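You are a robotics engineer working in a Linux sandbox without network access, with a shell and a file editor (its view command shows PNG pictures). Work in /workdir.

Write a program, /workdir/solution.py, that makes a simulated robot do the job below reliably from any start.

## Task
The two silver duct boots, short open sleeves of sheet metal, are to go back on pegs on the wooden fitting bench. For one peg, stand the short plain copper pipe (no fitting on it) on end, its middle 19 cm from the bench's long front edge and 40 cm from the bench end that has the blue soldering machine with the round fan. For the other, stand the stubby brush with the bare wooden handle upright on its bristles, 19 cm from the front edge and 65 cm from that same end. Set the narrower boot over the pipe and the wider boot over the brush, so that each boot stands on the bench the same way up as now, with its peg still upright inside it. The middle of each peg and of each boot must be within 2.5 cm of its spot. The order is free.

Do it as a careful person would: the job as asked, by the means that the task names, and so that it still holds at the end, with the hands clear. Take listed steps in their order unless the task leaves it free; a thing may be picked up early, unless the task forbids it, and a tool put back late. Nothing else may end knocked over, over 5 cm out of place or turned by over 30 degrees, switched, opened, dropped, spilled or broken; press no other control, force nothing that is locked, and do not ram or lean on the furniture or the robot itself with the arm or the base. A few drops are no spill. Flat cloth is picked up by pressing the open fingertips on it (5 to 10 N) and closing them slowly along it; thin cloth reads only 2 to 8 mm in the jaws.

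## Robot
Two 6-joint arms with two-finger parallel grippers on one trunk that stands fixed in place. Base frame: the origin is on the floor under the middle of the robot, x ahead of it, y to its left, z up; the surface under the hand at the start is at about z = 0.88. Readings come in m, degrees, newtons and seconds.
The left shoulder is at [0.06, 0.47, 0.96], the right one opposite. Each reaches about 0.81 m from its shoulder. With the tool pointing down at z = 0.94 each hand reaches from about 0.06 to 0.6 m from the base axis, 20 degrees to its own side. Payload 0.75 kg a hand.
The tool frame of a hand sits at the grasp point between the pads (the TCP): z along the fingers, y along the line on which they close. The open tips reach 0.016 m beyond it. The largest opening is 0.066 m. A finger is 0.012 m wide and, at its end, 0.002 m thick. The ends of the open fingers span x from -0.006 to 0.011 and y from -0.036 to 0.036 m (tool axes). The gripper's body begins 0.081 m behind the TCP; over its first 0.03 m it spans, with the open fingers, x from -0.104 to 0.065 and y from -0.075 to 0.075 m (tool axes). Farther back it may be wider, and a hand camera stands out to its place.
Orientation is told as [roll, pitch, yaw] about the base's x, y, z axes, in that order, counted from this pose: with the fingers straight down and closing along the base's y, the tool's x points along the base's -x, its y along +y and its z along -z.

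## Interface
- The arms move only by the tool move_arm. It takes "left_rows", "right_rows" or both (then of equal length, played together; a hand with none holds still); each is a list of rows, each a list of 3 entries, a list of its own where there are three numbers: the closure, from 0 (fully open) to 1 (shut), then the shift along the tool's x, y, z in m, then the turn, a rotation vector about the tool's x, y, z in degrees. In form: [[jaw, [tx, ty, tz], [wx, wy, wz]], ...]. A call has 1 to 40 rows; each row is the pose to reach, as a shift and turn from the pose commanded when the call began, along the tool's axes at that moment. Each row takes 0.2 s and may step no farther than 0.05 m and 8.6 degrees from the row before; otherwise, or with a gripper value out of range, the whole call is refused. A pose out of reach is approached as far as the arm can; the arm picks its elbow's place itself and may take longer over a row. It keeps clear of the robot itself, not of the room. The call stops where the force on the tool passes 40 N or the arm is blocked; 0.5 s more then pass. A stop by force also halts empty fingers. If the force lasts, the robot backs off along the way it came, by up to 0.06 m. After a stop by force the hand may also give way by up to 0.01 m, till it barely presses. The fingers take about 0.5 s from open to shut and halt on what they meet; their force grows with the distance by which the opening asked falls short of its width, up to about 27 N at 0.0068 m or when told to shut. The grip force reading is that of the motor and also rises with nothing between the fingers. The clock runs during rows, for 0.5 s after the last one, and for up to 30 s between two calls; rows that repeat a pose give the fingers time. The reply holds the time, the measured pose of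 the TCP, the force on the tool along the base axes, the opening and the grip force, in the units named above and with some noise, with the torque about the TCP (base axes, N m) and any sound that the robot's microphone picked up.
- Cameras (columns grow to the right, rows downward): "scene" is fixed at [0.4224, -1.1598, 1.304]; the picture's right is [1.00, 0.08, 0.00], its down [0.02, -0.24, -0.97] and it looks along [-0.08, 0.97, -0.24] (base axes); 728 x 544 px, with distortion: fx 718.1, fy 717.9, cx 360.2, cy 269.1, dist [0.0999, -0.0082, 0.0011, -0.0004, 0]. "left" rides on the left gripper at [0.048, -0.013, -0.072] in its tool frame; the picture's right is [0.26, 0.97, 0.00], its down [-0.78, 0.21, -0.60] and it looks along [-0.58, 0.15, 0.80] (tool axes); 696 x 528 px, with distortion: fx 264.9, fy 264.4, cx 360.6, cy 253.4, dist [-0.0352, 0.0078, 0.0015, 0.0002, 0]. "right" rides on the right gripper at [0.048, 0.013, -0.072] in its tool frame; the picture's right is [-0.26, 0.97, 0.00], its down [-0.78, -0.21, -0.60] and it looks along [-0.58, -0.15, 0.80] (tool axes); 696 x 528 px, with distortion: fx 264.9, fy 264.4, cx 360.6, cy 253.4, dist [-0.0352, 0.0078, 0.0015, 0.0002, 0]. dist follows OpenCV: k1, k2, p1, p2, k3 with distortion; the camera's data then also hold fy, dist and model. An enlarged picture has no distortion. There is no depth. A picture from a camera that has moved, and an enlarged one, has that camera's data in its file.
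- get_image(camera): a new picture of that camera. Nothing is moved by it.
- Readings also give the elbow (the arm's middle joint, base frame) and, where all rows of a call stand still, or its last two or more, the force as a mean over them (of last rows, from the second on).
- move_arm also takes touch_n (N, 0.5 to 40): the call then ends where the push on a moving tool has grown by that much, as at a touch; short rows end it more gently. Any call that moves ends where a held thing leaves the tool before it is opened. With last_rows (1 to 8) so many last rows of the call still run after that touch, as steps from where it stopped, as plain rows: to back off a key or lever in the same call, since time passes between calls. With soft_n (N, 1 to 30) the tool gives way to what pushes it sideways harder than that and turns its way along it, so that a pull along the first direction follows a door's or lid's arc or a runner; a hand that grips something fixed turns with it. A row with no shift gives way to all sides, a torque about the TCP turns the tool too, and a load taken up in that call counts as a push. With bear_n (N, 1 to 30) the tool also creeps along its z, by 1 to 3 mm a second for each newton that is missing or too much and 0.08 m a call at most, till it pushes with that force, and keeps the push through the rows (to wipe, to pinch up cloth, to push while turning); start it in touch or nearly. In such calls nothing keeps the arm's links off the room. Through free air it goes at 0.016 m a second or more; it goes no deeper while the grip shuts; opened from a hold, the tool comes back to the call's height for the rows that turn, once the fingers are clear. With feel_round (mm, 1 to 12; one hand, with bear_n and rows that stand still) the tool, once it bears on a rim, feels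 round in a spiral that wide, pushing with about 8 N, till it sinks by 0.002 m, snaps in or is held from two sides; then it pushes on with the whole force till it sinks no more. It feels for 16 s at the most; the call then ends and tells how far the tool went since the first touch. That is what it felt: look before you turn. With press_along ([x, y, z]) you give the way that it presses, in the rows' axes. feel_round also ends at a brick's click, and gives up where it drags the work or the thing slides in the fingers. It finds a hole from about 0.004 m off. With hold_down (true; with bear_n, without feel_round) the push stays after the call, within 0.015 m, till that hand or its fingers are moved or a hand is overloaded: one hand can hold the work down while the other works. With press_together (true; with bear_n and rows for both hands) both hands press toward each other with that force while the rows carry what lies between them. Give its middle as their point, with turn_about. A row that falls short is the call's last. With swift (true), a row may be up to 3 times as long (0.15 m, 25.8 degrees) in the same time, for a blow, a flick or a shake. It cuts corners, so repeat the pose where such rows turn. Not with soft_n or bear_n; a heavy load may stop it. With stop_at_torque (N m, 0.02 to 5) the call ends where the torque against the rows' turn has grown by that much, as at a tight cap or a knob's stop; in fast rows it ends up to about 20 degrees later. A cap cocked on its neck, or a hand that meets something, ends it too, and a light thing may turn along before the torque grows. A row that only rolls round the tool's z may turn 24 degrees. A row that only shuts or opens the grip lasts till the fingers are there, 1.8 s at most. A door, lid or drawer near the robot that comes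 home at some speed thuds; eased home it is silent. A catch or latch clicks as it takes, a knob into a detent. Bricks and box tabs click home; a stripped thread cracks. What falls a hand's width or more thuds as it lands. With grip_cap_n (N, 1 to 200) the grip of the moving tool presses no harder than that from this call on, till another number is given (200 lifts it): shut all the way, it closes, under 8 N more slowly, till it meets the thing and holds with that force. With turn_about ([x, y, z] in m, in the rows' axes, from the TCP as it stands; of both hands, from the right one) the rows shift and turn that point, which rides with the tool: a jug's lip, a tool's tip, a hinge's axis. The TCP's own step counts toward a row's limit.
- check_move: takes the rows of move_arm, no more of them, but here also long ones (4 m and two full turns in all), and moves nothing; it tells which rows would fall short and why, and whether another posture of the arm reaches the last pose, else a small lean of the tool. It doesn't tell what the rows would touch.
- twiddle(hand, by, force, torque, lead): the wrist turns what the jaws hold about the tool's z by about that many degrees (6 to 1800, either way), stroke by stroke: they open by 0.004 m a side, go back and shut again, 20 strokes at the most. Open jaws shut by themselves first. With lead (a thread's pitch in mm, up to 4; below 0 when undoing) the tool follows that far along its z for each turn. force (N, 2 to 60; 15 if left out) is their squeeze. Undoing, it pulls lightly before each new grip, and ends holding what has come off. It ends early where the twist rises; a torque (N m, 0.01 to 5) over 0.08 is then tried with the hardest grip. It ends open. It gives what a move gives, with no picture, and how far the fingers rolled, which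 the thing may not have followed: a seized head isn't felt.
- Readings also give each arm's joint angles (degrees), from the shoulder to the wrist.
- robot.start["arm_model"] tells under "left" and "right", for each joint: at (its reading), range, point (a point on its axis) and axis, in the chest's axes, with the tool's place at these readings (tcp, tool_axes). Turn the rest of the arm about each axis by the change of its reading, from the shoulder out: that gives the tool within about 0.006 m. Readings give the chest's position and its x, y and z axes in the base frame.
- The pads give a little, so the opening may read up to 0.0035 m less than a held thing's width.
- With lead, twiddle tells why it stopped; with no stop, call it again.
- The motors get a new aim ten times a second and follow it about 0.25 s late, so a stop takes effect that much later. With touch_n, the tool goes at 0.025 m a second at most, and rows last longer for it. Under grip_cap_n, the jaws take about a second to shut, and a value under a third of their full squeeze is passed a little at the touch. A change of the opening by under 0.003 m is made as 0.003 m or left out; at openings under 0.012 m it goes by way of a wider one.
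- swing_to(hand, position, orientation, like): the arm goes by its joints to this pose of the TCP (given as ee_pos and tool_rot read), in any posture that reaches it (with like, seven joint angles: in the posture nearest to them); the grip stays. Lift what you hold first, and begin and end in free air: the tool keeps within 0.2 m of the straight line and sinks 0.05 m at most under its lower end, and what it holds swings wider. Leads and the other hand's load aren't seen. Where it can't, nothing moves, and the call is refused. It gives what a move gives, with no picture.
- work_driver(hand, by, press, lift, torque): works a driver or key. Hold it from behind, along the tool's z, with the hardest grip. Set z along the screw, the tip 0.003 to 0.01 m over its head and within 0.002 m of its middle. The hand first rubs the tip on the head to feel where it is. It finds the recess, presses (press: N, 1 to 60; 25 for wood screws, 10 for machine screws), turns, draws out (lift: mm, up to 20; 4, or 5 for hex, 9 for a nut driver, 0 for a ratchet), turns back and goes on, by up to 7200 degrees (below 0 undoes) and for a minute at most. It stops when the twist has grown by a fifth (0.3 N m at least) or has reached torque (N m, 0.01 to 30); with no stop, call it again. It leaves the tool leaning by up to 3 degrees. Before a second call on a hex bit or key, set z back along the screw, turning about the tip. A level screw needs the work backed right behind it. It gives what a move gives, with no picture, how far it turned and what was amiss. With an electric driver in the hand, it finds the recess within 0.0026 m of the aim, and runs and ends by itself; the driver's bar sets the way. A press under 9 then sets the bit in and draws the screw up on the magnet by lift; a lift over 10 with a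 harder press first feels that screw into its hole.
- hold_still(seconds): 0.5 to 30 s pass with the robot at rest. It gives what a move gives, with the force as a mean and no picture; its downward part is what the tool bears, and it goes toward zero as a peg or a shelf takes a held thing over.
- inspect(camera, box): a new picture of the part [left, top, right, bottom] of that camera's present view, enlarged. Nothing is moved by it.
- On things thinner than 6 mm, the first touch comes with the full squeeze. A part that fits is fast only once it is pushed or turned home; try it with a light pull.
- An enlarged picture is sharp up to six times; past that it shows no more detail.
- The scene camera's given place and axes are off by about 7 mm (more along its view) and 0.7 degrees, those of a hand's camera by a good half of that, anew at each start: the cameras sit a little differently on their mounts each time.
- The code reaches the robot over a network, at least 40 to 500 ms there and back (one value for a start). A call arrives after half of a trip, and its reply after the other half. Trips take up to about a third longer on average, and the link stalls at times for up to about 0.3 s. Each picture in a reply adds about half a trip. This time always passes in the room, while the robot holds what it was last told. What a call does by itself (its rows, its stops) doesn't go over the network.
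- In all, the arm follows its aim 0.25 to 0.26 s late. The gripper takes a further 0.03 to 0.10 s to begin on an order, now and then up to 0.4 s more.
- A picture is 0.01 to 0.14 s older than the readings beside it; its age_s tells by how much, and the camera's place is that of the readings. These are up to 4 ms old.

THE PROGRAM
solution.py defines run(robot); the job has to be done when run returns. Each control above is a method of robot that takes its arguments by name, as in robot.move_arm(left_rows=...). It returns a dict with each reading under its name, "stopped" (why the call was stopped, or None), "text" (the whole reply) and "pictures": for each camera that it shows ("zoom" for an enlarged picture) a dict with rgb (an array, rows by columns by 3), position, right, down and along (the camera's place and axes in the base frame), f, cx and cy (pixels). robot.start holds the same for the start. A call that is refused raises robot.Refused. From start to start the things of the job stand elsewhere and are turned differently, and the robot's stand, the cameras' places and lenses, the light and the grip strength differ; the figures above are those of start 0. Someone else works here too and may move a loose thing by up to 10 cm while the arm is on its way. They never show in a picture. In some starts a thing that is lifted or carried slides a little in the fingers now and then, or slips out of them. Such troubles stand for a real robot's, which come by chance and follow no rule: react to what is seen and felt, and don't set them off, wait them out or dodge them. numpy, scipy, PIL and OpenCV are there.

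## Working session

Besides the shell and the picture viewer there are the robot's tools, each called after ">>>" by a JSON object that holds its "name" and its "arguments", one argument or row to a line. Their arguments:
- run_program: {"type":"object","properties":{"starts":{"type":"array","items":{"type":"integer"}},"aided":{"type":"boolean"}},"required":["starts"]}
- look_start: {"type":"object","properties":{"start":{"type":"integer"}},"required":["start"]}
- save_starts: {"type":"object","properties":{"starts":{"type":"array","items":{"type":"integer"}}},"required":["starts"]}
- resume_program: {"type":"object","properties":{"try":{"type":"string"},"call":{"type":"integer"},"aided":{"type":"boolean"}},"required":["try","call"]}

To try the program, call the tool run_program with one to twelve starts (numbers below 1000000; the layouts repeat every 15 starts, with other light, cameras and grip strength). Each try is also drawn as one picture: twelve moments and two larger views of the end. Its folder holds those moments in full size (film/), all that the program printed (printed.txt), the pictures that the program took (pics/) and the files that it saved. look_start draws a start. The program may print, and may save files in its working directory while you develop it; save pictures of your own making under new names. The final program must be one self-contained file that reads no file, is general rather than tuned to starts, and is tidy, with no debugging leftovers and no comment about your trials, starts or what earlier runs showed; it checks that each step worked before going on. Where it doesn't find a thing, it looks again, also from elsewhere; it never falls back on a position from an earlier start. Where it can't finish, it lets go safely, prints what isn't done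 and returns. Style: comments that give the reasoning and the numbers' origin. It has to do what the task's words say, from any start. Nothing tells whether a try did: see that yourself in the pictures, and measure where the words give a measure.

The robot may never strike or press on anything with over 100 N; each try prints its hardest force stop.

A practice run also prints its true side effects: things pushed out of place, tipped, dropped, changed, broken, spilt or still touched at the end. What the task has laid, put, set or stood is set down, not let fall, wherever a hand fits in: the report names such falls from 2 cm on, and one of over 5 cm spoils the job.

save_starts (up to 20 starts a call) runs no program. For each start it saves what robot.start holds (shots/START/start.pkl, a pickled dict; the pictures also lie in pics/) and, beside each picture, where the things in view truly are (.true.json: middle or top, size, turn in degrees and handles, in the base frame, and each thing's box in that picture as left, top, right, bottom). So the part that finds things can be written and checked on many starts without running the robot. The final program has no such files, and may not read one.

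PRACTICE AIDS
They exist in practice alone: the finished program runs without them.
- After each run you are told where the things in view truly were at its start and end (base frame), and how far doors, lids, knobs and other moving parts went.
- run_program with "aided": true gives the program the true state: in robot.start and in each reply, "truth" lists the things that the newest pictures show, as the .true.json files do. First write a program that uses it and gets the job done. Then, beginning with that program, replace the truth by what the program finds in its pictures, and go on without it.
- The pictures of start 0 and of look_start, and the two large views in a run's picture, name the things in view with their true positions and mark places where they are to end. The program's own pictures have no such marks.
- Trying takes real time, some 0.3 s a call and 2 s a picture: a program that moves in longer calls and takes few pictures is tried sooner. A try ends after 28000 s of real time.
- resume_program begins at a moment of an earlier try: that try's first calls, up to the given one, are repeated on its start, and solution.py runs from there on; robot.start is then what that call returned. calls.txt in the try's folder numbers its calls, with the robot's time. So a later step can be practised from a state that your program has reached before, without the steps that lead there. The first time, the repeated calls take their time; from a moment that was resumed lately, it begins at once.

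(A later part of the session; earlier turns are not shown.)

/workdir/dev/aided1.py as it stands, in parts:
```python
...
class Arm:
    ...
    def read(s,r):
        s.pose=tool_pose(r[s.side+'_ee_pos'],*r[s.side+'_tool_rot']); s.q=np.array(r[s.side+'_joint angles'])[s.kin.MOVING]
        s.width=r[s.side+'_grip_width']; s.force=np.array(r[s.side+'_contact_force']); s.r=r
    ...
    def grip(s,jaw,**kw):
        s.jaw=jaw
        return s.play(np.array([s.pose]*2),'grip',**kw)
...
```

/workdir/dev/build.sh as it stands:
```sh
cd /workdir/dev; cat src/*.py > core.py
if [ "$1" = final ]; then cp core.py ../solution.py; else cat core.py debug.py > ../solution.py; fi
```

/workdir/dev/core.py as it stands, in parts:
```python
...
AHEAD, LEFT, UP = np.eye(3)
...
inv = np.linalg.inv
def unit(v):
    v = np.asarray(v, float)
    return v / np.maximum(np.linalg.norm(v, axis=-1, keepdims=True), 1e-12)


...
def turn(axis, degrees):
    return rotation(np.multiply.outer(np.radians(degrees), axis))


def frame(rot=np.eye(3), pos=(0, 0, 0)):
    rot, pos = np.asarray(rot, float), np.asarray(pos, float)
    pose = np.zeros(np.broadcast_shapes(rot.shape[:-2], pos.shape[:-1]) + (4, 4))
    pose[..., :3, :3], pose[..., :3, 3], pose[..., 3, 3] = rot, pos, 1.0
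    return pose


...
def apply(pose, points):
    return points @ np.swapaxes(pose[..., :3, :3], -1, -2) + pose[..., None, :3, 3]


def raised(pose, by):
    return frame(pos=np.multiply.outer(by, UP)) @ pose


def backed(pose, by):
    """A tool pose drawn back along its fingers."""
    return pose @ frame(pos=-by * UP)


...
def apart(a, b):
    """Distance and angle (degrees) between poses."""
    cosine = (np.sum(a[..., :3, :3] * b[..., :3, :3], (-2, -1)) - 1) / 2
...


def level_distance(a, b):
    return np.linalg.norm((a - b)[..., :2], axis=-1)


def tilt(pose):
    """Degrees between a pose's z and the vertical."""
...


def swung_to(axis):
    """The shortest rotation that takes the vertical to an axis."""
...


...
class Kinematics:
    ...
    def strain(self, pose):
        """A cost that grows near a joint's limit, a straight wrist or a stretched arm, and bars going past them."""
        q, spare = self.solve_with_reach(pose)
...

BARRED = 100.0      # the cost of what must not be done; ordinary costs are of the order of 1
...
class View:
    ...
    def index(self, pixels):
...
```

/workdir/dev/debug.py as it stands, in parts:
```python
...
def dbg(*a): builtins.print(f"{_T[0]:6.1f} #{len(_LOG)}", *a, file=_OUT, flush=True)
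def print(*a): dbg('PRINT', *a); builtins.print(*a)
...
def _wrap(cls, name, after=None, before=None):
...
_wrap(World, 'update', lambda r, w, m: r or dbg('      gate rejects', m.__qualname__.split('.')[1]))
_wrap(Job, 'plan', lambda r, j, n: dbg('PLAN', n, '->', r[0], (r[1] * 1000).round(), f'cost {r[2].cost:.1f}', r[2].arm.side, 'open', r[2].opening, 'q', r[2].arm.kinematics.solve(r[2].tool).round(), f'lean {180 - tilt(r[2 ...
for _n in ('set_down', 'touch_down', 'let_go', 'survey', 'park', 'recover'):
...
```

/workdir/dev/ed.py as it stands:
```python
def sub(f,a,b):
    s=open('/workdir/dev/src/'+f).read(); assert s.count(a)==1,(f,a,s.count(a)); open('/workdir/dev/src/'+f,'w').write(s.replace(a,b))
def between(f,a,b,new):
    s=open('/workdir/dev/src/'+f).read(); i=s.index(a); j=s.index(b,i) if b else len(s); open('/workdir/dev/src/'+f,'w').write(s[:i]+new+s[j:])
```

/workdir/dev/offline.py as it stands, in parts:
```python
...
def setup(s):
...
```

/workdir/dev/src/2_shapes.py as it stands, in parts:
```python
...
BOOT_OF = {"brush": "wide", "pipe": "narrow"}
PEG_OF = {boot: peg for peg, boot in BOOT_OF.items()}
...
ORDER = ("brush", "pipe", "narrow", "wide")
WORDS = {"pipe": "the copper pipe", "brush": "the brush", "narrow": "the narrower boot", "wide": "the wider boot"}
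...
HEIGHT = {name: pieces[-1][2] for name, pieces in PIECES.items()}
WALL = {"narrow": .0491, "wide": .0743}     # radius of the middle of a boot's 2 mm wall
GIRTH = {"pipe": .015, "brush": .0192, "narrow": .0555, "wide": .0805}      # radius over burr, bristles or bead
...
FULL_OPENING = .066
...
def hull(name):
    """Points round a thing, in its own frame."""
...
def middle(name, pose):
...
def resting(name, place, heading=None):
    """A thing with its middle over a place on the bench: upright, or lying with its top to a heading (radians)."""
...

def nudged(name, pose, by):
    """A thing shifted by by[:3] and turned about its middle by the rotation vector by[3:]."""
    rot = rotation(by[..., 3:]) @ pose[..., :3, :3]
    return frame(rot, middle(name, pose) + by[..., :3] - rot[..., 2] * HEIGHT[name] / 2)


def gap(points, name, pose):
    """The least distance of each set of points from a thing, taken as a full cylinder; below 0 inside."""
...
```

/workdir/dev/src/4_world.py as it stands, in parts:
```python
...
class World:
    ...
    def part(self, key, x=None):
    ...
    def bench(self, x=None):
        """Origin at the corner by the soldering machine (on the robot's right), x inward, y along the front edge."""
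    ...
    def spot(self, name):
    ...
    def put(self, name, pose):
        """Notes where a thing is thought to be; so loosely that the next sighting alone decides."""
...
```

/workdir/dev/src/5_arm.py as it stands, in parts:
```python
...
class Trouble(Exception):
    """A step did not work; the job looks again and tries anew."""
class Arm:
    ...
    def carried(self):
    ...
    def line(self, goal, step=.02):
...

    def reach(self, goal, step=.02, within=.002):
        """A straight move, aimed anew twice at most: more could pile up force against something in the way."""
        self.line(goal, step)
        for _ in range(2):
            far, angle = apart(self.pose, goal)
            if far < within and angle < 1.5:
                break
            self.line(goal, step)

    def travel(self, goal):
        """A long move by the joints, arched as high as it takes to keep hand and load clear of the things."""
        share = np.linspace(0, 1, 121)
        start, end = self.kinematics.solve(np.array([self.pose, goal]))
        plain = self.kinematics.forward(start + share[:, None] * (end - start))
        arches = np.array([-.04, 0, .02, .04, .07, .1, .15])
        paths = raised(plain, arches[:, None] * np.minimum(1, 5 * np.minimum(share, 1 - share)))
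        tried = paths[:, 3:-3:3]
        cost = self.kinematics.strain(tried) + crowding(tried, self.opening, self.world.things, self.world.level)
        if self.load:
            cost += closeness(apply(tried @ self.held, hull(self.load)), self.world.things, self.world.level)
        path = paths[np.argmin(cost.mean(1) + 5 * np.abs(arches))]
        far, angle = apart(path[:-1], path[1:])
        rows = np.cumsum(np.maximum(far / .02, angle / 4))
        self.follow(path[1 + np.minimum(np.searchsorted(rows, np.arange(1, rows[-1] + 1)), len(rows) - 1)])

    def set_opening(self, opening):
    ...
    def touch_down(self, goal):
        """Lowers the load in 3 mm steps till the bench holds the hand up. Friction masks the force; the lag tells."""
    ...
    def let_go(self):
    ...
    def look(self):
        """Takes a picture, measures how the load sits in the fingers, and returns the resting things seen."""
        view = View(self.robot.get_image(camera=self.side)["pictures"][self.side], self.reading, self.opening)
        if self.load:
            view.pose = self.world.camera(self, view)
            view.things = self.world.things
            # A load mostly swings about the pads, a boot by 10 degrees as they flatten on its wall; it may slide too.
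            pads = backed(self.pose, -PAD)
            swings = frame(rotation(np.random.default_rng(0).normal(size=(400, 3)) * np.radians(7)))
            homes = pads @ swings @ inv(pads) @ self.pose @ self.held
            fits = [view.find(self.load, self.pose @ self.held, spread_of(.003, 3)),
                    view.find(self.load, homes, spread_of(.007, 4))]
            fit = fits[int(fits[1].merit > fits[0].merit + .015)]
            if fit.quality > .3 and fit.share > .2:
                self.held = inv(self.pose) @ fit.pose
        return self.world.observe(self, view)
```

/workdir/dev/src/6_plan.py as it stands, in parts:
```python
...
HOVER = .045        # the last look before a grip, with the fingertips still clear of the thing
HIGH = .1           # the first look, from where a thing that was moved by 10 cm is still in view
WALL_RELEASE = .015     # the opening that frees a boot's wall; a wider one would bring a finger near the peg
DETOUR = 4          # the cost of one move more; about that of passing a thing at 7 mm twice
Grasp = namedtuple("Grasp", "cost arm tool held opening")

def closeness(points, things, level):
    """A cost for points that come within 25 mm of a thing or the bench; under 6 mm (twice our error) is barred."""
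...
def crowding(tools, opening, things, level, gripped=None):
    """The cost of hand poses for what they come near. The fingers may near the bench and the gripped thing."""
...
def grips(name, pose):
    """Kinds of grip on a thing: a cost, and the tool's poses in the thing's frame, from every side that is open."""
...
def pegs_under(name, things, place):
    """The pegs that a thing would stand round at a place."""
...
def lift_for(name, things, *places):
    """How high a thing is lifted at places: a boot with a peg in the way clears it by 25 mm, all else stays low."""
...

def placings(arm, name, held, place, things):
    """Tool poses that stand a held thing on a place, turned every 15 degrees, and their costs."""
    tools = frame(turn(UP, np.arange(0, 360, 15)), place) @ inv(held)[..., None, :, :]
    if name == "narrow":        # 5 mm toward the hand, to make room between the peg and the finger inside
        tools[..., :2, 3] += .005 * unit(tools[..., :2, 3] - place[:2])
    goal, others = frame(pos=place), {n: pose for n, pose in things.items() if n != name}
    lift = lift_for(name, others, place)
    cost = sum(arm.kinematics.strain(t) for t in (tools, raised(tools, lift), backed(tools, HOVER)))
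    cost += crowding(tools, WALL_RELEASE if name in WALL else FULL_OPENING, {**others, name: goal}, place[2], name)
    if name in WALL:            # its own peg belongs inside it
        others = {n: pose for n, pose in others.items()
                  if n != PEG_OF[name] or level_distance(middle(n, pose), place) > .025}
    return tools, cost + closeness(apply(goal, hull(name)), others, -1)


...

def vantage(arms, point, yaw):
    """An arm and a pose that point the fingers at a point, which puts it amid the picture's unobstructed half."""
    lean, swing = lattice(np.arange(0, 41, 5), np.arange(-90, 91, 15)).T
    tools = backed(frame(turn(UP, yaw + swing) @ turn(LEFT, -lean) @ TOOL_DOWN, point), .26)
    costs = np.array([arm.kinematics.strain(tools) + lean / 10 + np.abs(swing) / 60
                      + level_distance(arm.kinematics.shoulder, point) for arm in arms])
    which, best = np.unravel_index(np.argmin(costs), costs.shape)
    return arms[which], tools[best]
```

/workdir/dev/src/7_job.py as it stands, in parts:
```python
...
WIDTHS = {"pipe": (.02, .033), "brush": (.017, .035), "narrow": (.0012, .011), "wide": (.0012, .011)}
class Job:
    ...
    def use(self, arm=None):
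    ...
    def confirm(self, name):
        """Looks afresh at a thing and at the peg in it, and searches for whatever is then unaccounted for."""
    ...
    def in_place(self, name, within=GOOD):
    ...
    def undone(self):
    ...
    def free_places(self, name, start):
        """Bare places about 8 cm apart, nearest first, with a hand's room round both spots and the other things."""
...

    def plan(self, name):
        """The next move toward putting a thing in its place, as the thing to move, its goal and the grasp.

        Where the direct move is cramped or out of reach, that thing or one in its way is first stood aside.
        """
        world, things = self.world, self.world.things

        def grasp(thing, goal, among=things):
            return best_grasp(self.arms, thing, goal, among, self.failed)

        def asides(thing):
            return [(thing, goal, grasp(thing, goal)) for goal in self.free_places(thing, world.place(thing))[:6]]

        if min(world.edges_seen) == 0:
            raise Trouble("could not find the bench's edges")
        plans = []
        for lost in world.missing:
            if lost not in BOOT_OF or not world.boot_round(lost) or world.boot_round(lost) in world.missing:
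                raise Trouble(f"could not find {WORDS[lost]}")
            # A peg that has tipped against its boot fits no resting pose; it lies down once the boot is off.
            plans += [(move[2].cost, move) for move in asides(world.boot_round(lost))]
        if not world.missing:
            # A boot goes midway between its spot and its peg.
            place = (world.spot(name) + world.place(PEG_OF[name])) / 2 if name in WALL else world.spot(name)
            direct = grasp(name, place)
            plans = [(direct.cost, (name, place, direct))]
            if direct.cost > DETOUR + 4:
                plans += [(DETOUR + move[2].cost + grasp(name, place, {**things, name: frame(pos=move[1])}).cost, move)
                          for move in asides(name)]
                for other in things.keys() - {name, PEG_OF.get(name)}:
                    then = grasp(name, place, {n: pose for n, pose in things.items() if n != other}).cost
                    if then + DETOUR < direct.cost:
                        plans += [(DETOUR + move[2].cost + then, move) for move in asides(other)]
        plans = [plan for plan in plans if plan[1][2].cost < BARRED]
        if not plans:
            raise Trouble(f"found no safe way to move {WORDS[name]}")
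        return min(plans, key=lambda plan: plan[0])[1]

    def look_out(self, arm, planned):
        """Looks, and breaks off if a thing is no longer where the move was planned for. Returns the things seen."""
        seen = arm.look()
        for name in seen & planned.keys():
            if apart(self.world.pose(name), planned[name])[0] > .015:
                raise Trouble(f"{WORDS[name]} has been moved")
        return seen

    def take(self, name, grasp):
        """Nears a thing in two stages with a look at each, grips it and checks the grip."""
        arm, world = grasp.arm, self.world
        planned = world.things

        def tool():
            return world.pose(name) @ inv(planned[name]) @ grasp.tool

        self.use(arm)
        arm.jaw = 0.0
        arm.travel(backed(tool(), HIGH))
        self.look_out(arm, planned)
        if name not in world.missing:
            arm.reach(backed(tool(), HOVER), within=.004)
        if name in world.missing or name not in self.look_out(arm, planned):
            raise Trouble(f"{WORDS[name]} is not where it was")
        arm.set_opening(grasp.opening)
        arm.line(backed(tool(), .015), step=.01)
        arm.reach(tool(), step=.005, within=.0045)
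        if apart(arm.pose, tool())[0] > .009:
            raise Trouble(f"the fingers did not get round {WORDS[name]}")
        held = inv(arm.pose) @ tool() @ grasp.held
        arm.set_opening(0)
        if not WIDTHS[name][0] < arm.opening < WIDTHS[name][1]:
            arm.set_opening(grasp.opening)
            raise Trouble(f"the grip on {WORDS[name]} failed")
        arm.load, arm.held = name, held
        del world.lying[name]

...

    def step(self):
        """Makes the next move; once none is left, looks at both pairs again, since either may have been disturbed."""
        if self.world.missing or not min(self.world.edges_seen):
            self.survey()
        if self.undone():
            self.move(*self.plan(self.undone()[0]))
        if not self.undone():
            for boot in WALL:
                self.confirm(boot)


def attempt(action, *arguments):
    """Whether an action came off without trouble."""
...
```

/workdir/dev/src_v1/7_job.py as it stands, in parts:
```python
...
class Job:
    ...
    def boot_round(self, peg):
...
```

```bash
cd /workdir/dev; python3 - <<'E'
from ed import *
sub('2_shapes.py','''def nudged(name''','''def standing(place):
    """The poses of a thing that stands on a place, turned every 15 degrees."""
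    return frame(turn(UP, np.arange(0, 360, 15)), place)


def nudged(name''')
between('6_plan.py','def placings','def vantage','''def placings(arm, name, held, goals, things):
    """The tool poses that bring a held thing to some poses, which differ by its own spin alone, and their costs."""
    tools = goals @ inv(held)[..., None, :, :]
    place, level = middle(name, goals[0]), arm.world.level
    if name == "narrow":        # 5 mm toward the hand, to make room between the peg and the finger inside
        tools[..., :2, 3] += .005 * unit(tools[..., :2, 3] - place[:2])
    others = {n: pose for n, pose in things.items() if n != name}
    lift = lift_for(name, others, place)
    cost = sum(arm.kinematics.strain(t) for t in (tools, raised(tools, lift), backed(tools, HOVER)))
    cost += crowding(tools, WALL_RELEASE if name in WALL else FULL_OPENING, {**others, name: goals[0]}, level, name)
    if name in WALL:            # its own peg belongs inside it
        others = {n: pose for n, pose in others.items()
                  if n != PEG_OF[name] or level_distance(middle(n, pose), place) > .025}
    return tools, cost + closeness(apply(goals[0], hull(name)), others, -1)


def best_move(arms, name, goals, things, failed):
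    """The arm and grip that take a thing up and bring it to a goal at the least cost; failed grips cost more."""
    poses, moves, level = [things[name]], [], arms[0].world.level
    if name == "pipe" and tilt(poses[0]) > 45:      # either end of the pipe will do as its foot
        poses.append(poses[0] @ frame(turn(AHEAD, 180), UP * HEIGHT[name]))
    lift = lift_for(name, things, middle(name, poses[0]))
    for pose in poses:
        base, ways = grips(name, pose)
        tools, held = pose @ ways, inv(ways)
        base = base[:, None] + sum(2 * (far < .015) * (angle < 40) for far, angle in (apart(tools, t) for t in failed))
        placed = {arm: placings(arm, name, held[:, 0], goals, things) for arm in arms}      # the same from any side
        for opening, extra in ((.03, 0), (WALL_RELEASE, 2)) if name in WALL else ((FULL_OPENING, 0), (.05, 1)):
            near = base + extra + sum(crowding(t, opening, things, level, name) for t in (tools, backed(tools, HOVER)))
            for arm, (ends, at_end) in placed.items():
                # Short ways, and a last joint near the middle of its range, are preferred a little.
                q = arm.kinematics.solve(tools)
                way = np.abs(arm.kinematics.solve(ends)[:, None] - q[:, :, None]).max(-1) / 150
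                cost = near + (at_end[:, None] + way).min(-1) + np.abs(q[..., 5]) / 200
                cost += sum(arm.kinematics.strain(t) for t in (tools, raised(tools, lift), backed(tools, HIGH)))
                best = np.unravel_index(np.argmin(cost), cost.shape)
                moves.append(Move(cost[best], name, goals, arm, tools[best], held[best], opening))
    return min(moves, key=lambda move: move.cost)


''')
sub('6_plan.py','Grasp = namedtuple("Grasp", "cost arm tool held opening")','Move = namedtuple("Move", "cost name goals arm tool held opening")')
sub('5_arm.py','''                self.held = inv(self.pose) @ fit.pose
''','''                change = inv(self.pose @ self.held) @ fit.pose      # a spin about its own axis cannot be seen
                self.held = self.held @ frame(swung_to(change[:3, 2]), change[:3, 3])
''')
between('7_job.py','    def plan(self','    def look_out','''    def plan(self, name):
        """The next move toward putting a thing in its place.

        Where the direct move is cramped or out of reach, that thing or one in its way is first put aside.
        """
        world, things = self.world, self.world.things

        def best(thing, goals, among=things):
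            return best_move(self.arms, thing, goals, among, self.failed)

        def asides(thing):
            options = [standing(place) for place in self.free_places(thing, world.place(thing))[:6]]
            if world.lying[thing]:      # a peg that lies with its top away from the robot is first turned round
                options += [nudged(thing, things[thing], np.r_[0, 0, 0, angle * UP])[None]
                            for angle in np.radians([-120, -70, 70, 120])]
            return [move for move in (best(thing, goals) for goals in options) if move.cost < BARRED]

        if min(world.edges_seen) == 0:
            raise Trouble("could not find the bench's edges")
        plans = []
        for lost in world.missing:
            if lost not in BOOT_OF or world.boot_round(lost) in world.missing | {None}:
                raise Trouble(f"could not find {WORDS[lost]}")
            # A peg that has tipped against its boot fits no resting pose; it lies down once the boot is off.
            plans += [(move.cost, move) for move in asides(world.boot_round(lost))]
        if not world.missing:
            # A boot goes midway between its spot and its peg.
            goals = standing((world.spot(name) + world.place(PEG_OF.get(name))) / 2 if name in WALL else world.spot(name))
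            direct = best(name, goals)
            plans = [(direct.cost, direct)] * bool(direct.cost < BARRED)
            if direct.cost > 2 * DETOUR:
                plans += [(DETOUR + move.cost + best(name, goals, {**things, name: move.goals[0]}).cost, move)
                          for move in asides(name)]
                for other in things.keys() - {name, PEG_OF.get(name)}:
                    then = best(name, goals, {n: pose for n, pose in things.items() if n != other}).cost
                    if then + DETOUR < direct.cost:
                        plans += [(DETOUR + move.cost + then, move) for move in asides(other)]
        if not plans:
            raise Trouble(f"found no safe way to move {WORDS[name]}")
        return min(plans, key=lambda plan: plan[0])[1]

''')
sub('7_job.py','world.place(PEG_OF.get(name))','world.place(PEG_OF[name])')
between('7_job.py','    def take(self','    def step(self','''    def take(self, move):
        """Nears a thing in two stages with a look at each, grips it and checks the grip."""
        name, arm, world = move.name, move.arm, self.world
        planned = world.things

        def tool():
            return world.pose(name) @ inv(planned[name]) @ move.tool

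        self.use(arm)
        arm.jaw = 0.0
        arm.travel(backed(tool(), HIGH))
        self.look_out(arm, planned)
        if name not in world.missing:
            arm.reach(backed(tool(), HOVER))
        if name in world.missing or name not in self.look_out(arm, planned):
            raise Trouble(f"{WORDS[name]} is not where it was")
        arm.set_opening(move.opening)
        arm.line(backed(tool(), .015), step=.01)
        arm.reach(tool(), step=.005)
        if apart(arm.pose, tool())[0] > .009:
            raise Trouble(f"the fingers did not get round {WORDS[name]}")
        held = inv(arm.pose) @ tool() @ move.held
        arm.set_opening(0)
        if not WIDTHS[name][0] < arm.opening < WIDTHS[name][1]:
            arm.set_opening(move.opening)
            raise Trouble(f"the grip on {WORDS[name]} failed")
        arm.load, arm.held = name, held
        del world.lying[name]

    def set_down(self, arm, goals):
        """Carries the load over its goal and sets it down there, minding how it sits in the fingers on the way."""
        name, world = arm.load, self.world
        planned = world.things
        foot, place = arm.carried[name][:3, 3], middle(name, goals[0])
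        lift = lift_for(name, planned, foot, place)
        arm.reach(raised(arm.pose, max(world.level + lift - foot[2], 0)), step=.012, within=.01)
        self.look_out(arm, planned)
        tools, cost = placings(arm, name, arm.held, goals, planned)
        cost += np.abs(arm.kinematics.solve(tools) - arm.q).max(-1) / 150
        if cost.min() >= BARRED:
            raise Trouble(f"there is no room to set {WORDS[name]} down")
        goal = tools[np.argmin(cost)] @ arm.held

        def over(height):
            return raised(goal, height) @ inv(arm.held)

        arm.travel(over(lift))
        for height in (lift, .07, .015) if lift > .07 else (lift, .015):
            arm.reach(over(height), step=.012)
            self.look_out(arm, planned)
            if pegs_under(name, planned, place) & world.missing:
                raise Trouble(f"the peg is gone from under {WORDS[name]}")
            if not arm.is_at(over(height)):
                arm.reach(over(height))
        arm.touch_down(over(0))
        arm.look()
        if apart(arm.carried[name], goal)[1] > 8:       # the pipe would topple at 14 degrees
            raise Trouble(f"{WORDS[name]} does not stand straight")
        self.moved.append(name)
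        arm.let_go()

    def recover(self, arm, goals):
        """After trouble: sets what the hand still holds on its goal or a free place, and brings the hand clear."""
        if arm.load:
            again = [goals] if arm.load not in WALL or self.in_place(PEG_OF[arm.load]) else []
            aside = [standing(place) for place in self.free_places(arm.load, arm.carried[arm.load][:3, 3])[:3]]
            for option in again + aside:
                if arm.load and attempt(self.set_down, arm, option):
                    return
        if arm.load:        # as it hangs, then, straight down
            lowest = apply(arm.carried[arm.load], hull(arm.load))[:, 2].min()
            attempt(arm.touch_down, raised(arm.pose, self.world.level - lowest))
        attempt(arm.let_go if arm.load else arm.withdraw)

    def carry_out(self, move):
        if not (attempt(self.take, move) and attempt(self.set_down, move.arm, move.goals)):
            self.failed.append(move.tool)
            self.recover(move.arm, move.goals)
        self.confirm(move.name)

''')
sub('7_job.py','self.move(*self.plan(self.undone()[0]))','self.carry_out(self.plan(self.undone()[0]))')
between('5_arm.py','    def reach(self','    def travel','''    def is_at(self, goal, within=.0045):
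        """Sticking joints move in jerks of a few millimetres, so no more is asked."""
        far, angle = apart(self.pose, goal)
        return far < within and angle < 2

    def reach(self, goal, step=.02, within=.0045):
        """A straight move, aimed anew twice at most: more could pile up force against something in the way."""
        for _ in range(3):
            self.line(goal, step)
            if self.is_at(goal, within):
                break

''')
s=open('debug.py').read()
i=s.index("_wrap(Job, 'plan'"); j=s.index("\n",i)
s=s[:i]+"""_wrap(Job, 'plan', lambda r, j, n: dbg('PLAN', n, '->', r.name, (r.goals[0][:3, 3] * 1000).round(), len(r.goals), f'cost {r.cost:.1f}', r.arm.side, 'open', r.opening, 'q', r.arm.kinematics.solve(r.tool).round(), f'lean {180 - tilt(r.tool):.0f}'))
_wrap(Arm, 'touch_down', lambda r, a, g: dbg('   down at', ((a.pose - g)[:3, 3] * 1000).round(1), 'lead', a.lead, 'F', _LOG[-1][2][a.side + '_contact_force']))"""+s[j:]
open('debug.py','w').write(s)
E
sh build.sh; cat > t_plan.py <<'E'
from offline import *
import sys
def solve(j,w):
    out=[]
    while j.undone() and len(out)<10:
        try: m=j.plan(j.undone()[0])
        except Trouble as t: return out+['FAIL '+str(t)]
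        g=m.goals[0]; out.append(f'{m.name}:{m.arm.side[0]}{m.cost:.1f}'+('~' if len(m.goals)==1 else '' if level_distance(g[:3,3],w.spot(m.name))<.02 else '*')); w.put(m.name,g); j.moved.append(m.name)
    return out+(['FAIL loop'] if j.undone() else [])
rng=np.random.default_rng(int(sys.argv[1])); N=int(sys.argv[2]); bad=0; lens=[]
for k in range(N):
    s=k%15; j,w=setup(s); w.missing=set(); w.edges_seen=[2,2]
    w.bare=lambda p,r: ~((apply(inv(w.bench()),p)[:,0]>.325-r)&(apply(inv(w.bench()),p)[:,1]>.64-r))
    for n in rng.choice(ORDER,rng.integers(1,3),replace=False):
        for _ in range(99):
            a=rng.uniform(0,7); p=w.place(n)+rng.uniform(.03,.1)*np.array([np.cos(a),np.sin(a),0])
            if n in BOOT_OF and rng.random()<.4: p=p-w.place(n)+w.spot(n)
            P=resting(n,p,np.array(rng.uniform(0,7)) if n=='pipe' or n=='brush' and rng.random()<.7 else None)
            if p[0]>w.bench()[0,3]+min(GIRTH[n]+.03,.06) and all(gap(apply(P,hull(n)),o,Q)>.005 and gap(apply(Q,hull(o)),n,P)>.005 for o,Q in w.things.items() if o!=n): w.put(n,P); break
    st={n:np.r_[w.part(n)[:2],np.degrees(w.part(n)[2])/1000 if w.lying[n] else np.nan]*1000//1 for n in ORDER}
    out=solve(j,w); lens.append(len(out))
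    if 'FAIL' in out[-1] or len(out)>6 or max(float(o.split(':')[1][1:].strip('*~')) for o in out)>8: bad+='FAIL' in out[-1]; print(s,*out,*([st] if 'FAIL' in out[-1] else []),flush=True)
print('bad',bad,'of',N,np.bincount(lens))
E
export OMP_NUM_THREADS=1 OPENBLAS_NUM_THREADS=1; python3 t_plan.py 1 75 > /tmp/a.txt 2>&1 & python3 t_plan.py 2 75 > /tmp/b.txt 2>&1; wait; cat /tmp/a.txt /tmp/b.txt | sed 's/array//g;s/  */ /g' | cut -c1-260
```

```text
5 FAIL found no safe way to move the brush {'brush': ([387., 37., -19.]), 'pipe': ([ 405., -180., 0.]), 'narrow': ([ 365., -366., nan]), 'wide': ([387., 255., nan])}
0 wide:l0.1* wide:l0.0* wide:l0.0* wide:l0.0* wide:l0.0* wide:l0.0* wide:l0.0* wide:l0.0* wide:l0.0* wide:l0.0* FAIL loop {'brush': ([425., 106., 76.]), 'pipe': ([ 405., -180., 0.]), 'narrow': ([ 438., -306., nan]), 'wide': ([417., 247., nan])}
5 brush:r1.0 FAIL found no safe way to move the copper pipe {'brush': ([ 389., -130., nan]), 'pipe': ([ 526., -167., 37.]), 'narrow': ([ 365., -366., nan]), 'wide': ([387., 255., nan])}
14 wide:l0.0* wide:l0.0* wide:l0.0* wide:l0.0* wide:l0.0* wide:l0.0* wide:l0.0* wide:l0.0* wide:l0.0* wide:l0.0* FAIL loop {'brush': ([382., 37., 109.]), 'pipe': ([ 355., -180., 0.]), 'narrow': ([ 405., -312., nan]), 'wide': ([334., 282., nan])}
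bad 4 of 75 [ 0 1 1 0 64 7 0 0 0 0 0 2]
4 FAIL found no safe way to move the brush {'brush': ([395., 32., -6.]), 'pipe': ([ 355., -180., 0.]), 'narrow': ([ 303., -401., nan]), 'wide': ([304., 293., nan])}
5 brush:r1.0 narrow:r0.0* narrow:r0.0* narrow:r0.0* narrow:r0.0* narrow:r0.0* narrow:r0.0* narrow:r0.0* narrow:r0.0* narrow:r0.0* FAIL loop {'brush': ([ 389., -130., nan]), 'pipe': ([ 463., -195., -114.]), 'narrow': ([ 365., -366., nan]), 'wide': ([323., 222.,
11 FAIL found no safe way to move the brush {'brush': ([430., -82., 16.]), 'pipe': ([ 405., -180., 0.]), 'narrow': ([ 311., -359., nan]), 'wide': ([443., 313., nan])}
12 FAIL found no safe way to move the brush {'brush': ([411., 48., -29.]), 'pipe': ([ 379., -157., 178.]), 'narrow': ([ 429., -407., nan]), 'wide': ([304., 205., nan])}
10 brush:l0.3 narrow:r0.0* narrow:r0.0* narrow:r0.0* narrow:r0.0* narrow:r0.0* narrow:r0.0* narrow:r0.0* narrow:r0.0* narrow:r0.0* FAIL loop {'brush': ([324., -39., nan]), 'pipe': ([ 436., -171., 44.]), 'narrow': ([ 286., -323., nan]), 'wide': ([310., 210., na
11 FAIL found no safe way to move the brush {'brush': ([468., -63., -44.]), 'pipe': ([ 405., -180., 0.]), 'narrow': ([ 336., -298., nan]), 'wide': ([443., 313., nan])}
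14 wide:l0.0* wide:l0.0* wide:l0.0* wide:l0.0* wide:l0.0* wide:l0.0* wide:l0.0* wide:l0.0* wide:l0.0* wide:l0.0* FAIL loop {'brush': ([335., 62., 72.]), 'pipe': ([ 355., -180., 0.]), 'narrow': ([ 405., -312., nan]), 'wide': ([380., 280., nan])}
5 FAIL found no safe way to move the brush {'brush': ([510., 91., 63.]), 'pipe': ([ 421., -132., -177.]), 'narrow': ([ 365., -366., nan]), 'wide': ([387., 255., nan])}
11 FAIL found no safe way to move the brush {'brush': ([455., 42., -7.]), 'pipe': ([ 409., -212., 132.]), 'narrow': ([ 336., -298., nan]), 'wide': ([443., 313., nan])}
11 FAIL found no safe way to move the brush {'brush': ([437., -65., 10.]), 'pipe': ([ 405., -180., 0.]), 'narrow': ([ 349., -396., nan]), 'wide': ([443., 313., nan])}
bad 10 of 75 [ 0 7 0 0 49 15 1 0 0 0 0 3]
```

```bash
cd /workdir/dev; wc -l src/*.py; cat src/1_geometry.py src/2_shapes.py
```

```text
  162 src/1_geometry.py
  144 src/2_shapes.py
  245 src/3_vision.py
  213 src/4_world.py
  155 src/5_arm.py
  107 src/6_plan.py
  245 src/7_job.py
 1271 total
"""Stand the copper pipe and the brush on their spots on the bench, and set a duct boot over each.

The hands' cameras do all the measuring. Outlines of the four round things and the bench's two edges are
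fitted to each picture, and one Kalman filter turns these fits into the places of the bench and the things
and into the errors of both arms. The job is a loop: take the first thing that is not seen to be in its
place, clear the way for it if need be, move it, and look again. So a thing that someone has moved, that
has slipped or that has fallen over is simply taken up anew.

Lengths are in metres and poses are 4 x 4 matrices in the base frame, unless a comment says otherwise.
"""
from collections import namedtuple

import cv2
import numpy as np
from scipy.optimize import least_squares
from scipy.spatial.transform import Rotation

# ---------------------------------------------------------------------------------------------- geometry

AHEAD, LEFT, UP = np.eye(3)
TOOL_DOWN = np.diag([-1.0, 1.0, -1.0])      # the tool's axes at roll = pitch = yaw = 0
inv = np.linalg.inv


def unit(v):
    v = np.asarray(v, float)
    return v / np.maximum(np.linalg.norm(v, axis=-1, keepdims=True), 1e-12)


def rotation(vector):
    """Rotation matrices from rotation vectors (radians) in an array of any shape."""
    return Rotation.from_rotvec(vector.reshape(-1, 3)).as_matrix().reshape(vector.shape + (3,))


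def turn(axis, degrees):
    return rotation(np.multiply.outer(np.radians(degrees), axis))


def frame(rot=np.eye(3), pos=(0, 0, 0)):
    rot, pos = np.asarray(rot, float), np.asarray(pos, float)
    pose = np.zeros(np.broadcast_shapes(rot.shape[:-2], pos.shape[:-1]) + (4, 4))
    pose[..., :3, :3], pose[..., :3, 3], pose[..., 3, 3] = rot, pos, 1.0
    return pose


def given_frame(axes, pos):
    """A pose from three axes as the robot reports them: rounded, so they are squared up first."""
    return frame(Rotation.from_matrix(np.transpose(axes)).as_matrix(), pos)


def apply(pose, points):
    return points @ np.swapaxes(pose[..., :3, :3], -1, -2) + pose[..., None, :3, 3]


def raised(pose, by):
    return frame(pos=np.multiply.outer(by, UP)) @ pose


def backed(pose, by):
    """A tool pose drawn back along its fingers."""
    return pose @ frame(pos=-by * UP)


def tool_pose(pos, roll=0, pitch=0, yaw=0):
    return frame(Rotation.from_euler("xyz", [roll, pitch, yaw], degrees=True).as_matrix() @ TOOL_DOWN, pos)


def apart(a, b):
    """Distance and angle (degrees) between poses."""
    cosine = (np.sum(a[..., :3, :3] * b[..., :3, :3], (-2, -1)) - 1) / 2
    return np.linalg.norm(a[..., :3, 3] - b[..., :3, 3], axis=-1), np.degrees(np.arccos(np.clip(cosine, -1, 1)))


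def level_distance(a, b):
    return np.linalg.norm((a - b)[..., :2], axis=-1)


def tilt(pose):
    """Degrees between a pose's z and the vertical."""
    return np.degrees(np.arccos(np.clip(pose[..., 2, 2], -1, 1)))


def swung_to(axis):
    """The shortest rotation that takes the vertical to an axis."""
    about = unit(np.cross(UP, axis) + 1e-9 * AHEAD)
    return rotation(about * np.arccos(np.clip(axis[..., 2:], -1, 1)))


def lattice(*ranges):
    return np.stack(np.meshgrid(*ranges, indexing="ij"), -1).reshape(-1, len(ranges))


class Kinematics:
    """Waist, shoulder and elbow place the wrist's centre; a roll, a pitch and a roll then turn the tool.

    Of the wrist's two postures only the one that the arm starts in is used, so no move passes through
    the straight wrist, where the rolls would whip round.
    """
    MOVING = [0, 1, 3, 4, 5, 6]     # the third of the model's seven joints is fixed

    def __init__(self, model, chest):
        self.at = np.array(model["at"])[self.MOVING]
        self.low, self.high = np.array(model["range"])[self.MOVING].T
        self.axes = unit(np.array(model["axis"])[self.MOVING] @ chest[:3, :3].T)
        self.points = apply(chest, np.array(model["point"])[self.MOVING])
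        self.tool = chest @ given_frame(model["tool_axes"], model["tcp"])
        self.shoulder, elbow, wrist = self.points[[1, 2, 4]]
        self.upper, self.fore = np.linalg.norm(elbow - self.shoulder), np.linalg.norm(wrist - elbow)
        self.hand = np.linalg.norm(self.tool[:3, 3] - wrist)
        side = np.cross(UP, wrist - self.shoulder)
        self.sign = np.sign(np.sum(self.axes * [UP, side, side, wrist - elbow, side, self.tool[:3, 2]], 1))
        self.zero = self.at - self.sign * self._plain_angles(self.tool)[0]

    def _plain_angles(self, pose):
        z = pose[..., :3, 2]
        to_wrist = pose[..., :3, 3] - self.hand * z - self.shoulder
        far = np.linalg.norm(to_wrist, axis=-1)
        out = unit(to_wrist * [1, 1, 0])
        side = np.cross(UP, out)
        rise = np.arcsin(to_wrist[..., 2] / far)
        a = np.arccos(np.clip((self.upper**2 + far**2 - self.fore**2) / (2 * self.upper * far), -1, 1))
        b = np.arccos(np.clip((self.fore**2 + far**2 - self.upper**2) / (2 * self.fore * far), -1, 1))
        fore = np.cos(rise - b)[..., None] * out + np.sin(rise - b)[..., None] * UP
        hinge = unit(np.cross(fore, z))

        def angle(start, end, about):
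            return np.arctan2(np.sum(np.cross(start, end) * about, -1), np.sum(start * end, -1))

        angles = [angle(AHEAD, out, UP), -(rise + a), a + b,
                  angle(side, hinge, fore), angle(fore, z, hinge), angle(hinge, pose[..., :3, 1], z)]
        return np.degrees(np.stack(angles, -1)), self.upper + self.fore - far

    def solve(self, pose):
        return self.solve_with_reach(pose)[0]

    def solve_with_reach(self, pose):
        """Joint readings (degrees) for tool poses, and the length of arm that is left over."""
        angles, spare = self._plain_angles(pose)
        return (self.zero + self.sign * angles + 180) % 360 - 180, spare

    def forward(self, q):
        rot = rotation(np.radians(q - self.at)[..., None] * self.axes)
        links = frame(rot, self.points - (rot @ self.points[..., None])[..., 0])
        pose = self.tool
        for i in range(5, -1, -1):
            pose = links[..., i, :, :] @ pose
        return pose

    def strain(self, pose):
        """A cost that grows near a joint's limit, a straight wrist or a stretched arm, and bars going past them."""
        q, spare = self.solve_with_reach(pose)
        room = np.minimum(q - self.low, self.high - q).min(-1)
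        cost = shortfall(room, 12, 8) + shortfall(q[..., 4], 25, 12) + shortfall(spare, .03, .02)
        return cost + BARRED * ((room < 4) | (q[..., 4] < 10) | (spare < .006))


BARRED = 100.0      # the cost of what must not be done; ordinary costs are of the order of 1


def shortfall(value, wanted, scale):
    return (np.maximum(wanted - value, 0) / scale)**2


# ------------------------------------------------------------------------------- the things and the hand

# From the task: each peg's boot, and its spot from the bench's front edge and from its end.
BOOT_OF = {"brush": "wide", "pipe": "narrow"}
PEG_OF = {boot: peg for peg, boot in BOOT_OF.items()}
SPOT = {"pipe": (.19, .40), "narrow": (.19, .40), "brush": (.19, .65), "wide": (.19, .65)}
ORDER = ("brush", "pipe", "narrow", "wide")
WORDS = {"pipe": "the copper pipe", "brush": "the brush", "narrow": "the narrower boot", "wide": "the wider boot"}

# The things' measures, as read off the cameras' pictures. Each is a stack of round pieces along its own z,
# from its foot: height and radius at the lower end, then at the upper. The brush: bristles, ferrule, handle.
PIECES = {"pipe": [(0, .0134, .11, .0134)],
          "brush": [(0, .0193, .0208, .0163), (.0208, .0155, .0345, .0155), (.0345, .0106, .085, .0126)],
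          "narrow": [(0, .0505, .09, .0505)],
          "wide": [(0, .0755, .09, .0755)]}
HEIGHT = {name: pieces[-1][2] for name, pieces in PIECES.items()}
WALL = {"narrow": .0491, "wide": .0743}     # radius of the middle of a boot's 2 mm wall
GIRTH = {"pipe": .015, "brush": .0192, "narrow": .0555, "wide": .0805}      # radius over burr, bristles or bead
# Circles that show as lines: height, radius, number of points, and whether as a bright stripe or as an edge.
# A boot shows the inside of its foot, its bead and its rim; the outside of its foot is lost in its shadow.
RINGS = {"pipe": [(0, .0134, 16, 0), (.11, .0134, 16, 0)],
         "brush": [(.0005, .019, 12, 0), (.0208, .0156, 8, 0), (.0343, .0156, 16, 0), (.035, .0106, 16, 0),
                   (.085, .0126, 24, 0)],
         "narrow": [(0, .0484, 32, 0), (.045, .0542, 32, 0), (.09, .0491, 48, 1)],
         "wide": [(0, .0733, 32, 0), (.045, .0794, 32, 0), (.09, .0743, 48, 1)]}
# Places of a known colour: class, radius, heights, and degrees round the axis from the side facing the eye.
ALL_ROUND = range(0, 360, 30)
PATCHES = {"pipe": [("copper", .0134, (.01, .04, .07, .1), (-45, -15, 15, 45))],
           "brush": [("handle", .0123, (.045, .06, .075), (-30, 0, 30)), ("steel", .0133, (.0345,), ALL_ROUND)],
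           "narrow": [("steel", .0491, (.09,), ALL_ROUND)],
           "wide": [("steel", .0743, (.09,), ALL_ROUND)]}

FULL_OPENING = .066


def block(*sides):
    """Points that fill a box, about 2 cm apart."""
    return lattice(*[np.linspace(low, high, int((high - low) / .02) + 2) for low, high in sides])


# The gripper behind its fingers, in tool axes: the fingers' rail, the camera, the box opposite, the wrist.
HAND_BODY = np.vstack([block((-.035, .033), (-.075, .075), (-.103, -.076)),
                       block((.045, .066), (-.024, .024), (-.095, -.07)),
                       block((-.112, -.057), (-.026, .026), (-.14, -.098)),
                       block((-.028, .028), (-.028, .028), (-.23, -.12))])


def fingers(opening):
    """Points on each of the two wedge-shaped fingers, from sections of (z, half width, thickness)."""
    sections = ((.016, .007, .003), (.003, .011, .008), (-.009, .016, .013), (-.022, .02, .018),
                (-.035, .024, .023), (-.058, .031, .027))
    return np.array([[(x, side * (opening / 2 + y), z) for z, half, thick in sections
                      for x in (-half, 0, half) for y in (0, thick)] for side in (1, -1)])


def hull(name):
    """Points round a thing, in its own frame."""
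    angle, z = lattice(np.radians(np.arange(0, 360, 15 if name in WALL else 60)), np.linspace(0, HEIGHT[name], 4)).T
    return np.column_stack([GIRTH[name] * np.cos(angle), GIRTH[name] * np.sin(angle), z])


def middle(name, pose):
    return pose[..., :3, 3] + pose[..., :3, 2] * HEIGHT[name] / 2


def resting(name, place, heading=None):
    """A thing with its middle over a place on the bench: upright, or lying with its top to a heading (radians)."""
    if heading is None:
        return frame(pos=place)
    foot, top = RINGS[name][0][1], RINGS[name][-1][1]
    axis = unit(np.stack([np.cos(heading), np.sin(heading), np.full_like(heading, (top - foot) / HEIGHT[name])], -1))
    return frame(swung_to(axis), place + UP * (foot + top) / 2 - axis * HEIGHT[name] / 2)


def standing(place):
    """The poses of a thing that stands on a place, turned every 15 degrees."""
    return frame(turn(UP, np.arange(0, 360, 15)), place)


def nudged(name, pose, by):
    """A thing shifted by by[:3] and turned about its middle by the rotation vector by[3:]."""
    rot = rotation(by[..., 3:]) @ pose[..., :3, :3]
    return frame(rot, middle(name, pose) + by[..., :3] - rot[..., 2] * HEIGHT[name] / 2)


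def gap(points, name, pose):
    """The least distance of each set of points from a thing, taken as a full cylinder; below 0 inside."""
    p = apply(inv(pose), points)
    beside = np.hypot(p[..., 0], p[..., 1]) - GIRTH[name]
    beyond = np.abs(p[..., 2] - HEIGHT[name] / 2) - HEIGHT[name] / 2
    outside = np.hypot(np.maximum(beside, 0), np.maximum(beyond, 0))
    return (outside + np.minimum(np.maximum(beside, beyond), 0)).min(-1)


def screened(points, eye, name):
    """Which points the thing hides from the eye; all in the thing's own frame."""
    sight = eye - points
    square = sight[..., 0]**2 + sight[..., 1]**2 + 1e-12
    nearest = -(points[..., 0] * sight[..., 0] + points[..., 1] * sight[..., 1]) / square
    hidden = False
    for z0, r0, z1, r1 in PIECES[name]:
        # Each piece is taken 1 mm smaller, so that it does not hide the lines on its own skin.
        inside = nearest**2 - (points[..., 0]**2 + points[..., 1]**2 - (min(r0, r1) - .001)**2) / square
        half = np.sqrt(np.maximum(inside, 0))
        enters, leaves = np.clip(nearest - half, 0, 1), np.clip(nearest + half, 0, 1)
        za, zb = (points[..., 2] + t * sight[..., 2] for t in (enters, leaves))
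        z0, z1 = z0 + .001, z1 - .001
        if name in WALL:
            struck = (enters > 0) & (za > z0) & (za < z1) | (leaves < 1) & (zb > z0) & (zb < z1)
        else:
            struck = (np.maximum(za, zb) > z0) & (np.minimum(za, zb) < z1)
        hidden = hidden | struck & (leaves > enters)
    return hidden


def around(r, angle, z):
    return np.stack(np.broadcast_arrays(r * np.cos(angle), r * np.sin(angle), z), -1)


def outline(name, eyes):
    """Points on the lines that a thing shows to each eye, in its frame: places, directions, stripe?, seen?"""
    bearing, off_axis = np.arctan2(eyes[:, 1:2], eyes[:, :1]), np.hypot(eyes[:, 1:2], eyes[:, :1])
    points, ways, stripe = [], [], []
    for z, r, n, bright in RINGS[name]:
        angle = np.tile(np.arange(n) * 2 * np.pi / n, (len(eyes), 1))
        points.append(around(r, angle, z))
        ways.append(around(1, angle + np.pi / 2, 0))
        stripe += [bright] * n
    first_flank = len(stripe)
    for z0, r0, z1, r1 in PIECES[name]:
        n = int((z1 - z0) / (.011 if name in WALL else .005))
        share = (np.arange(n) + .5) / n
        r = r0 + share * (r1 - r0)
        for side in (1, -1):
            angle = bearing + side * np.arccos(np.minimum(r / off_axis, 1))
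            points.append(around(r, angle, z0 + share * (z1 - z0)))
            ways.append(unit(around(r1 - r0, angle, z1 - z0)))
            stripe += [0] * n
    points = np.concatenate(points, 1)
    seen = ~screened(points, eyes[:, None], name)
    seen[:, first_flank:] &= off_axis > 2.5 * GIRTH[name]       # from near the axis, flanks merge with rings
    return points, np.concatenate(ways, 1), np.array(stripe), seen
```

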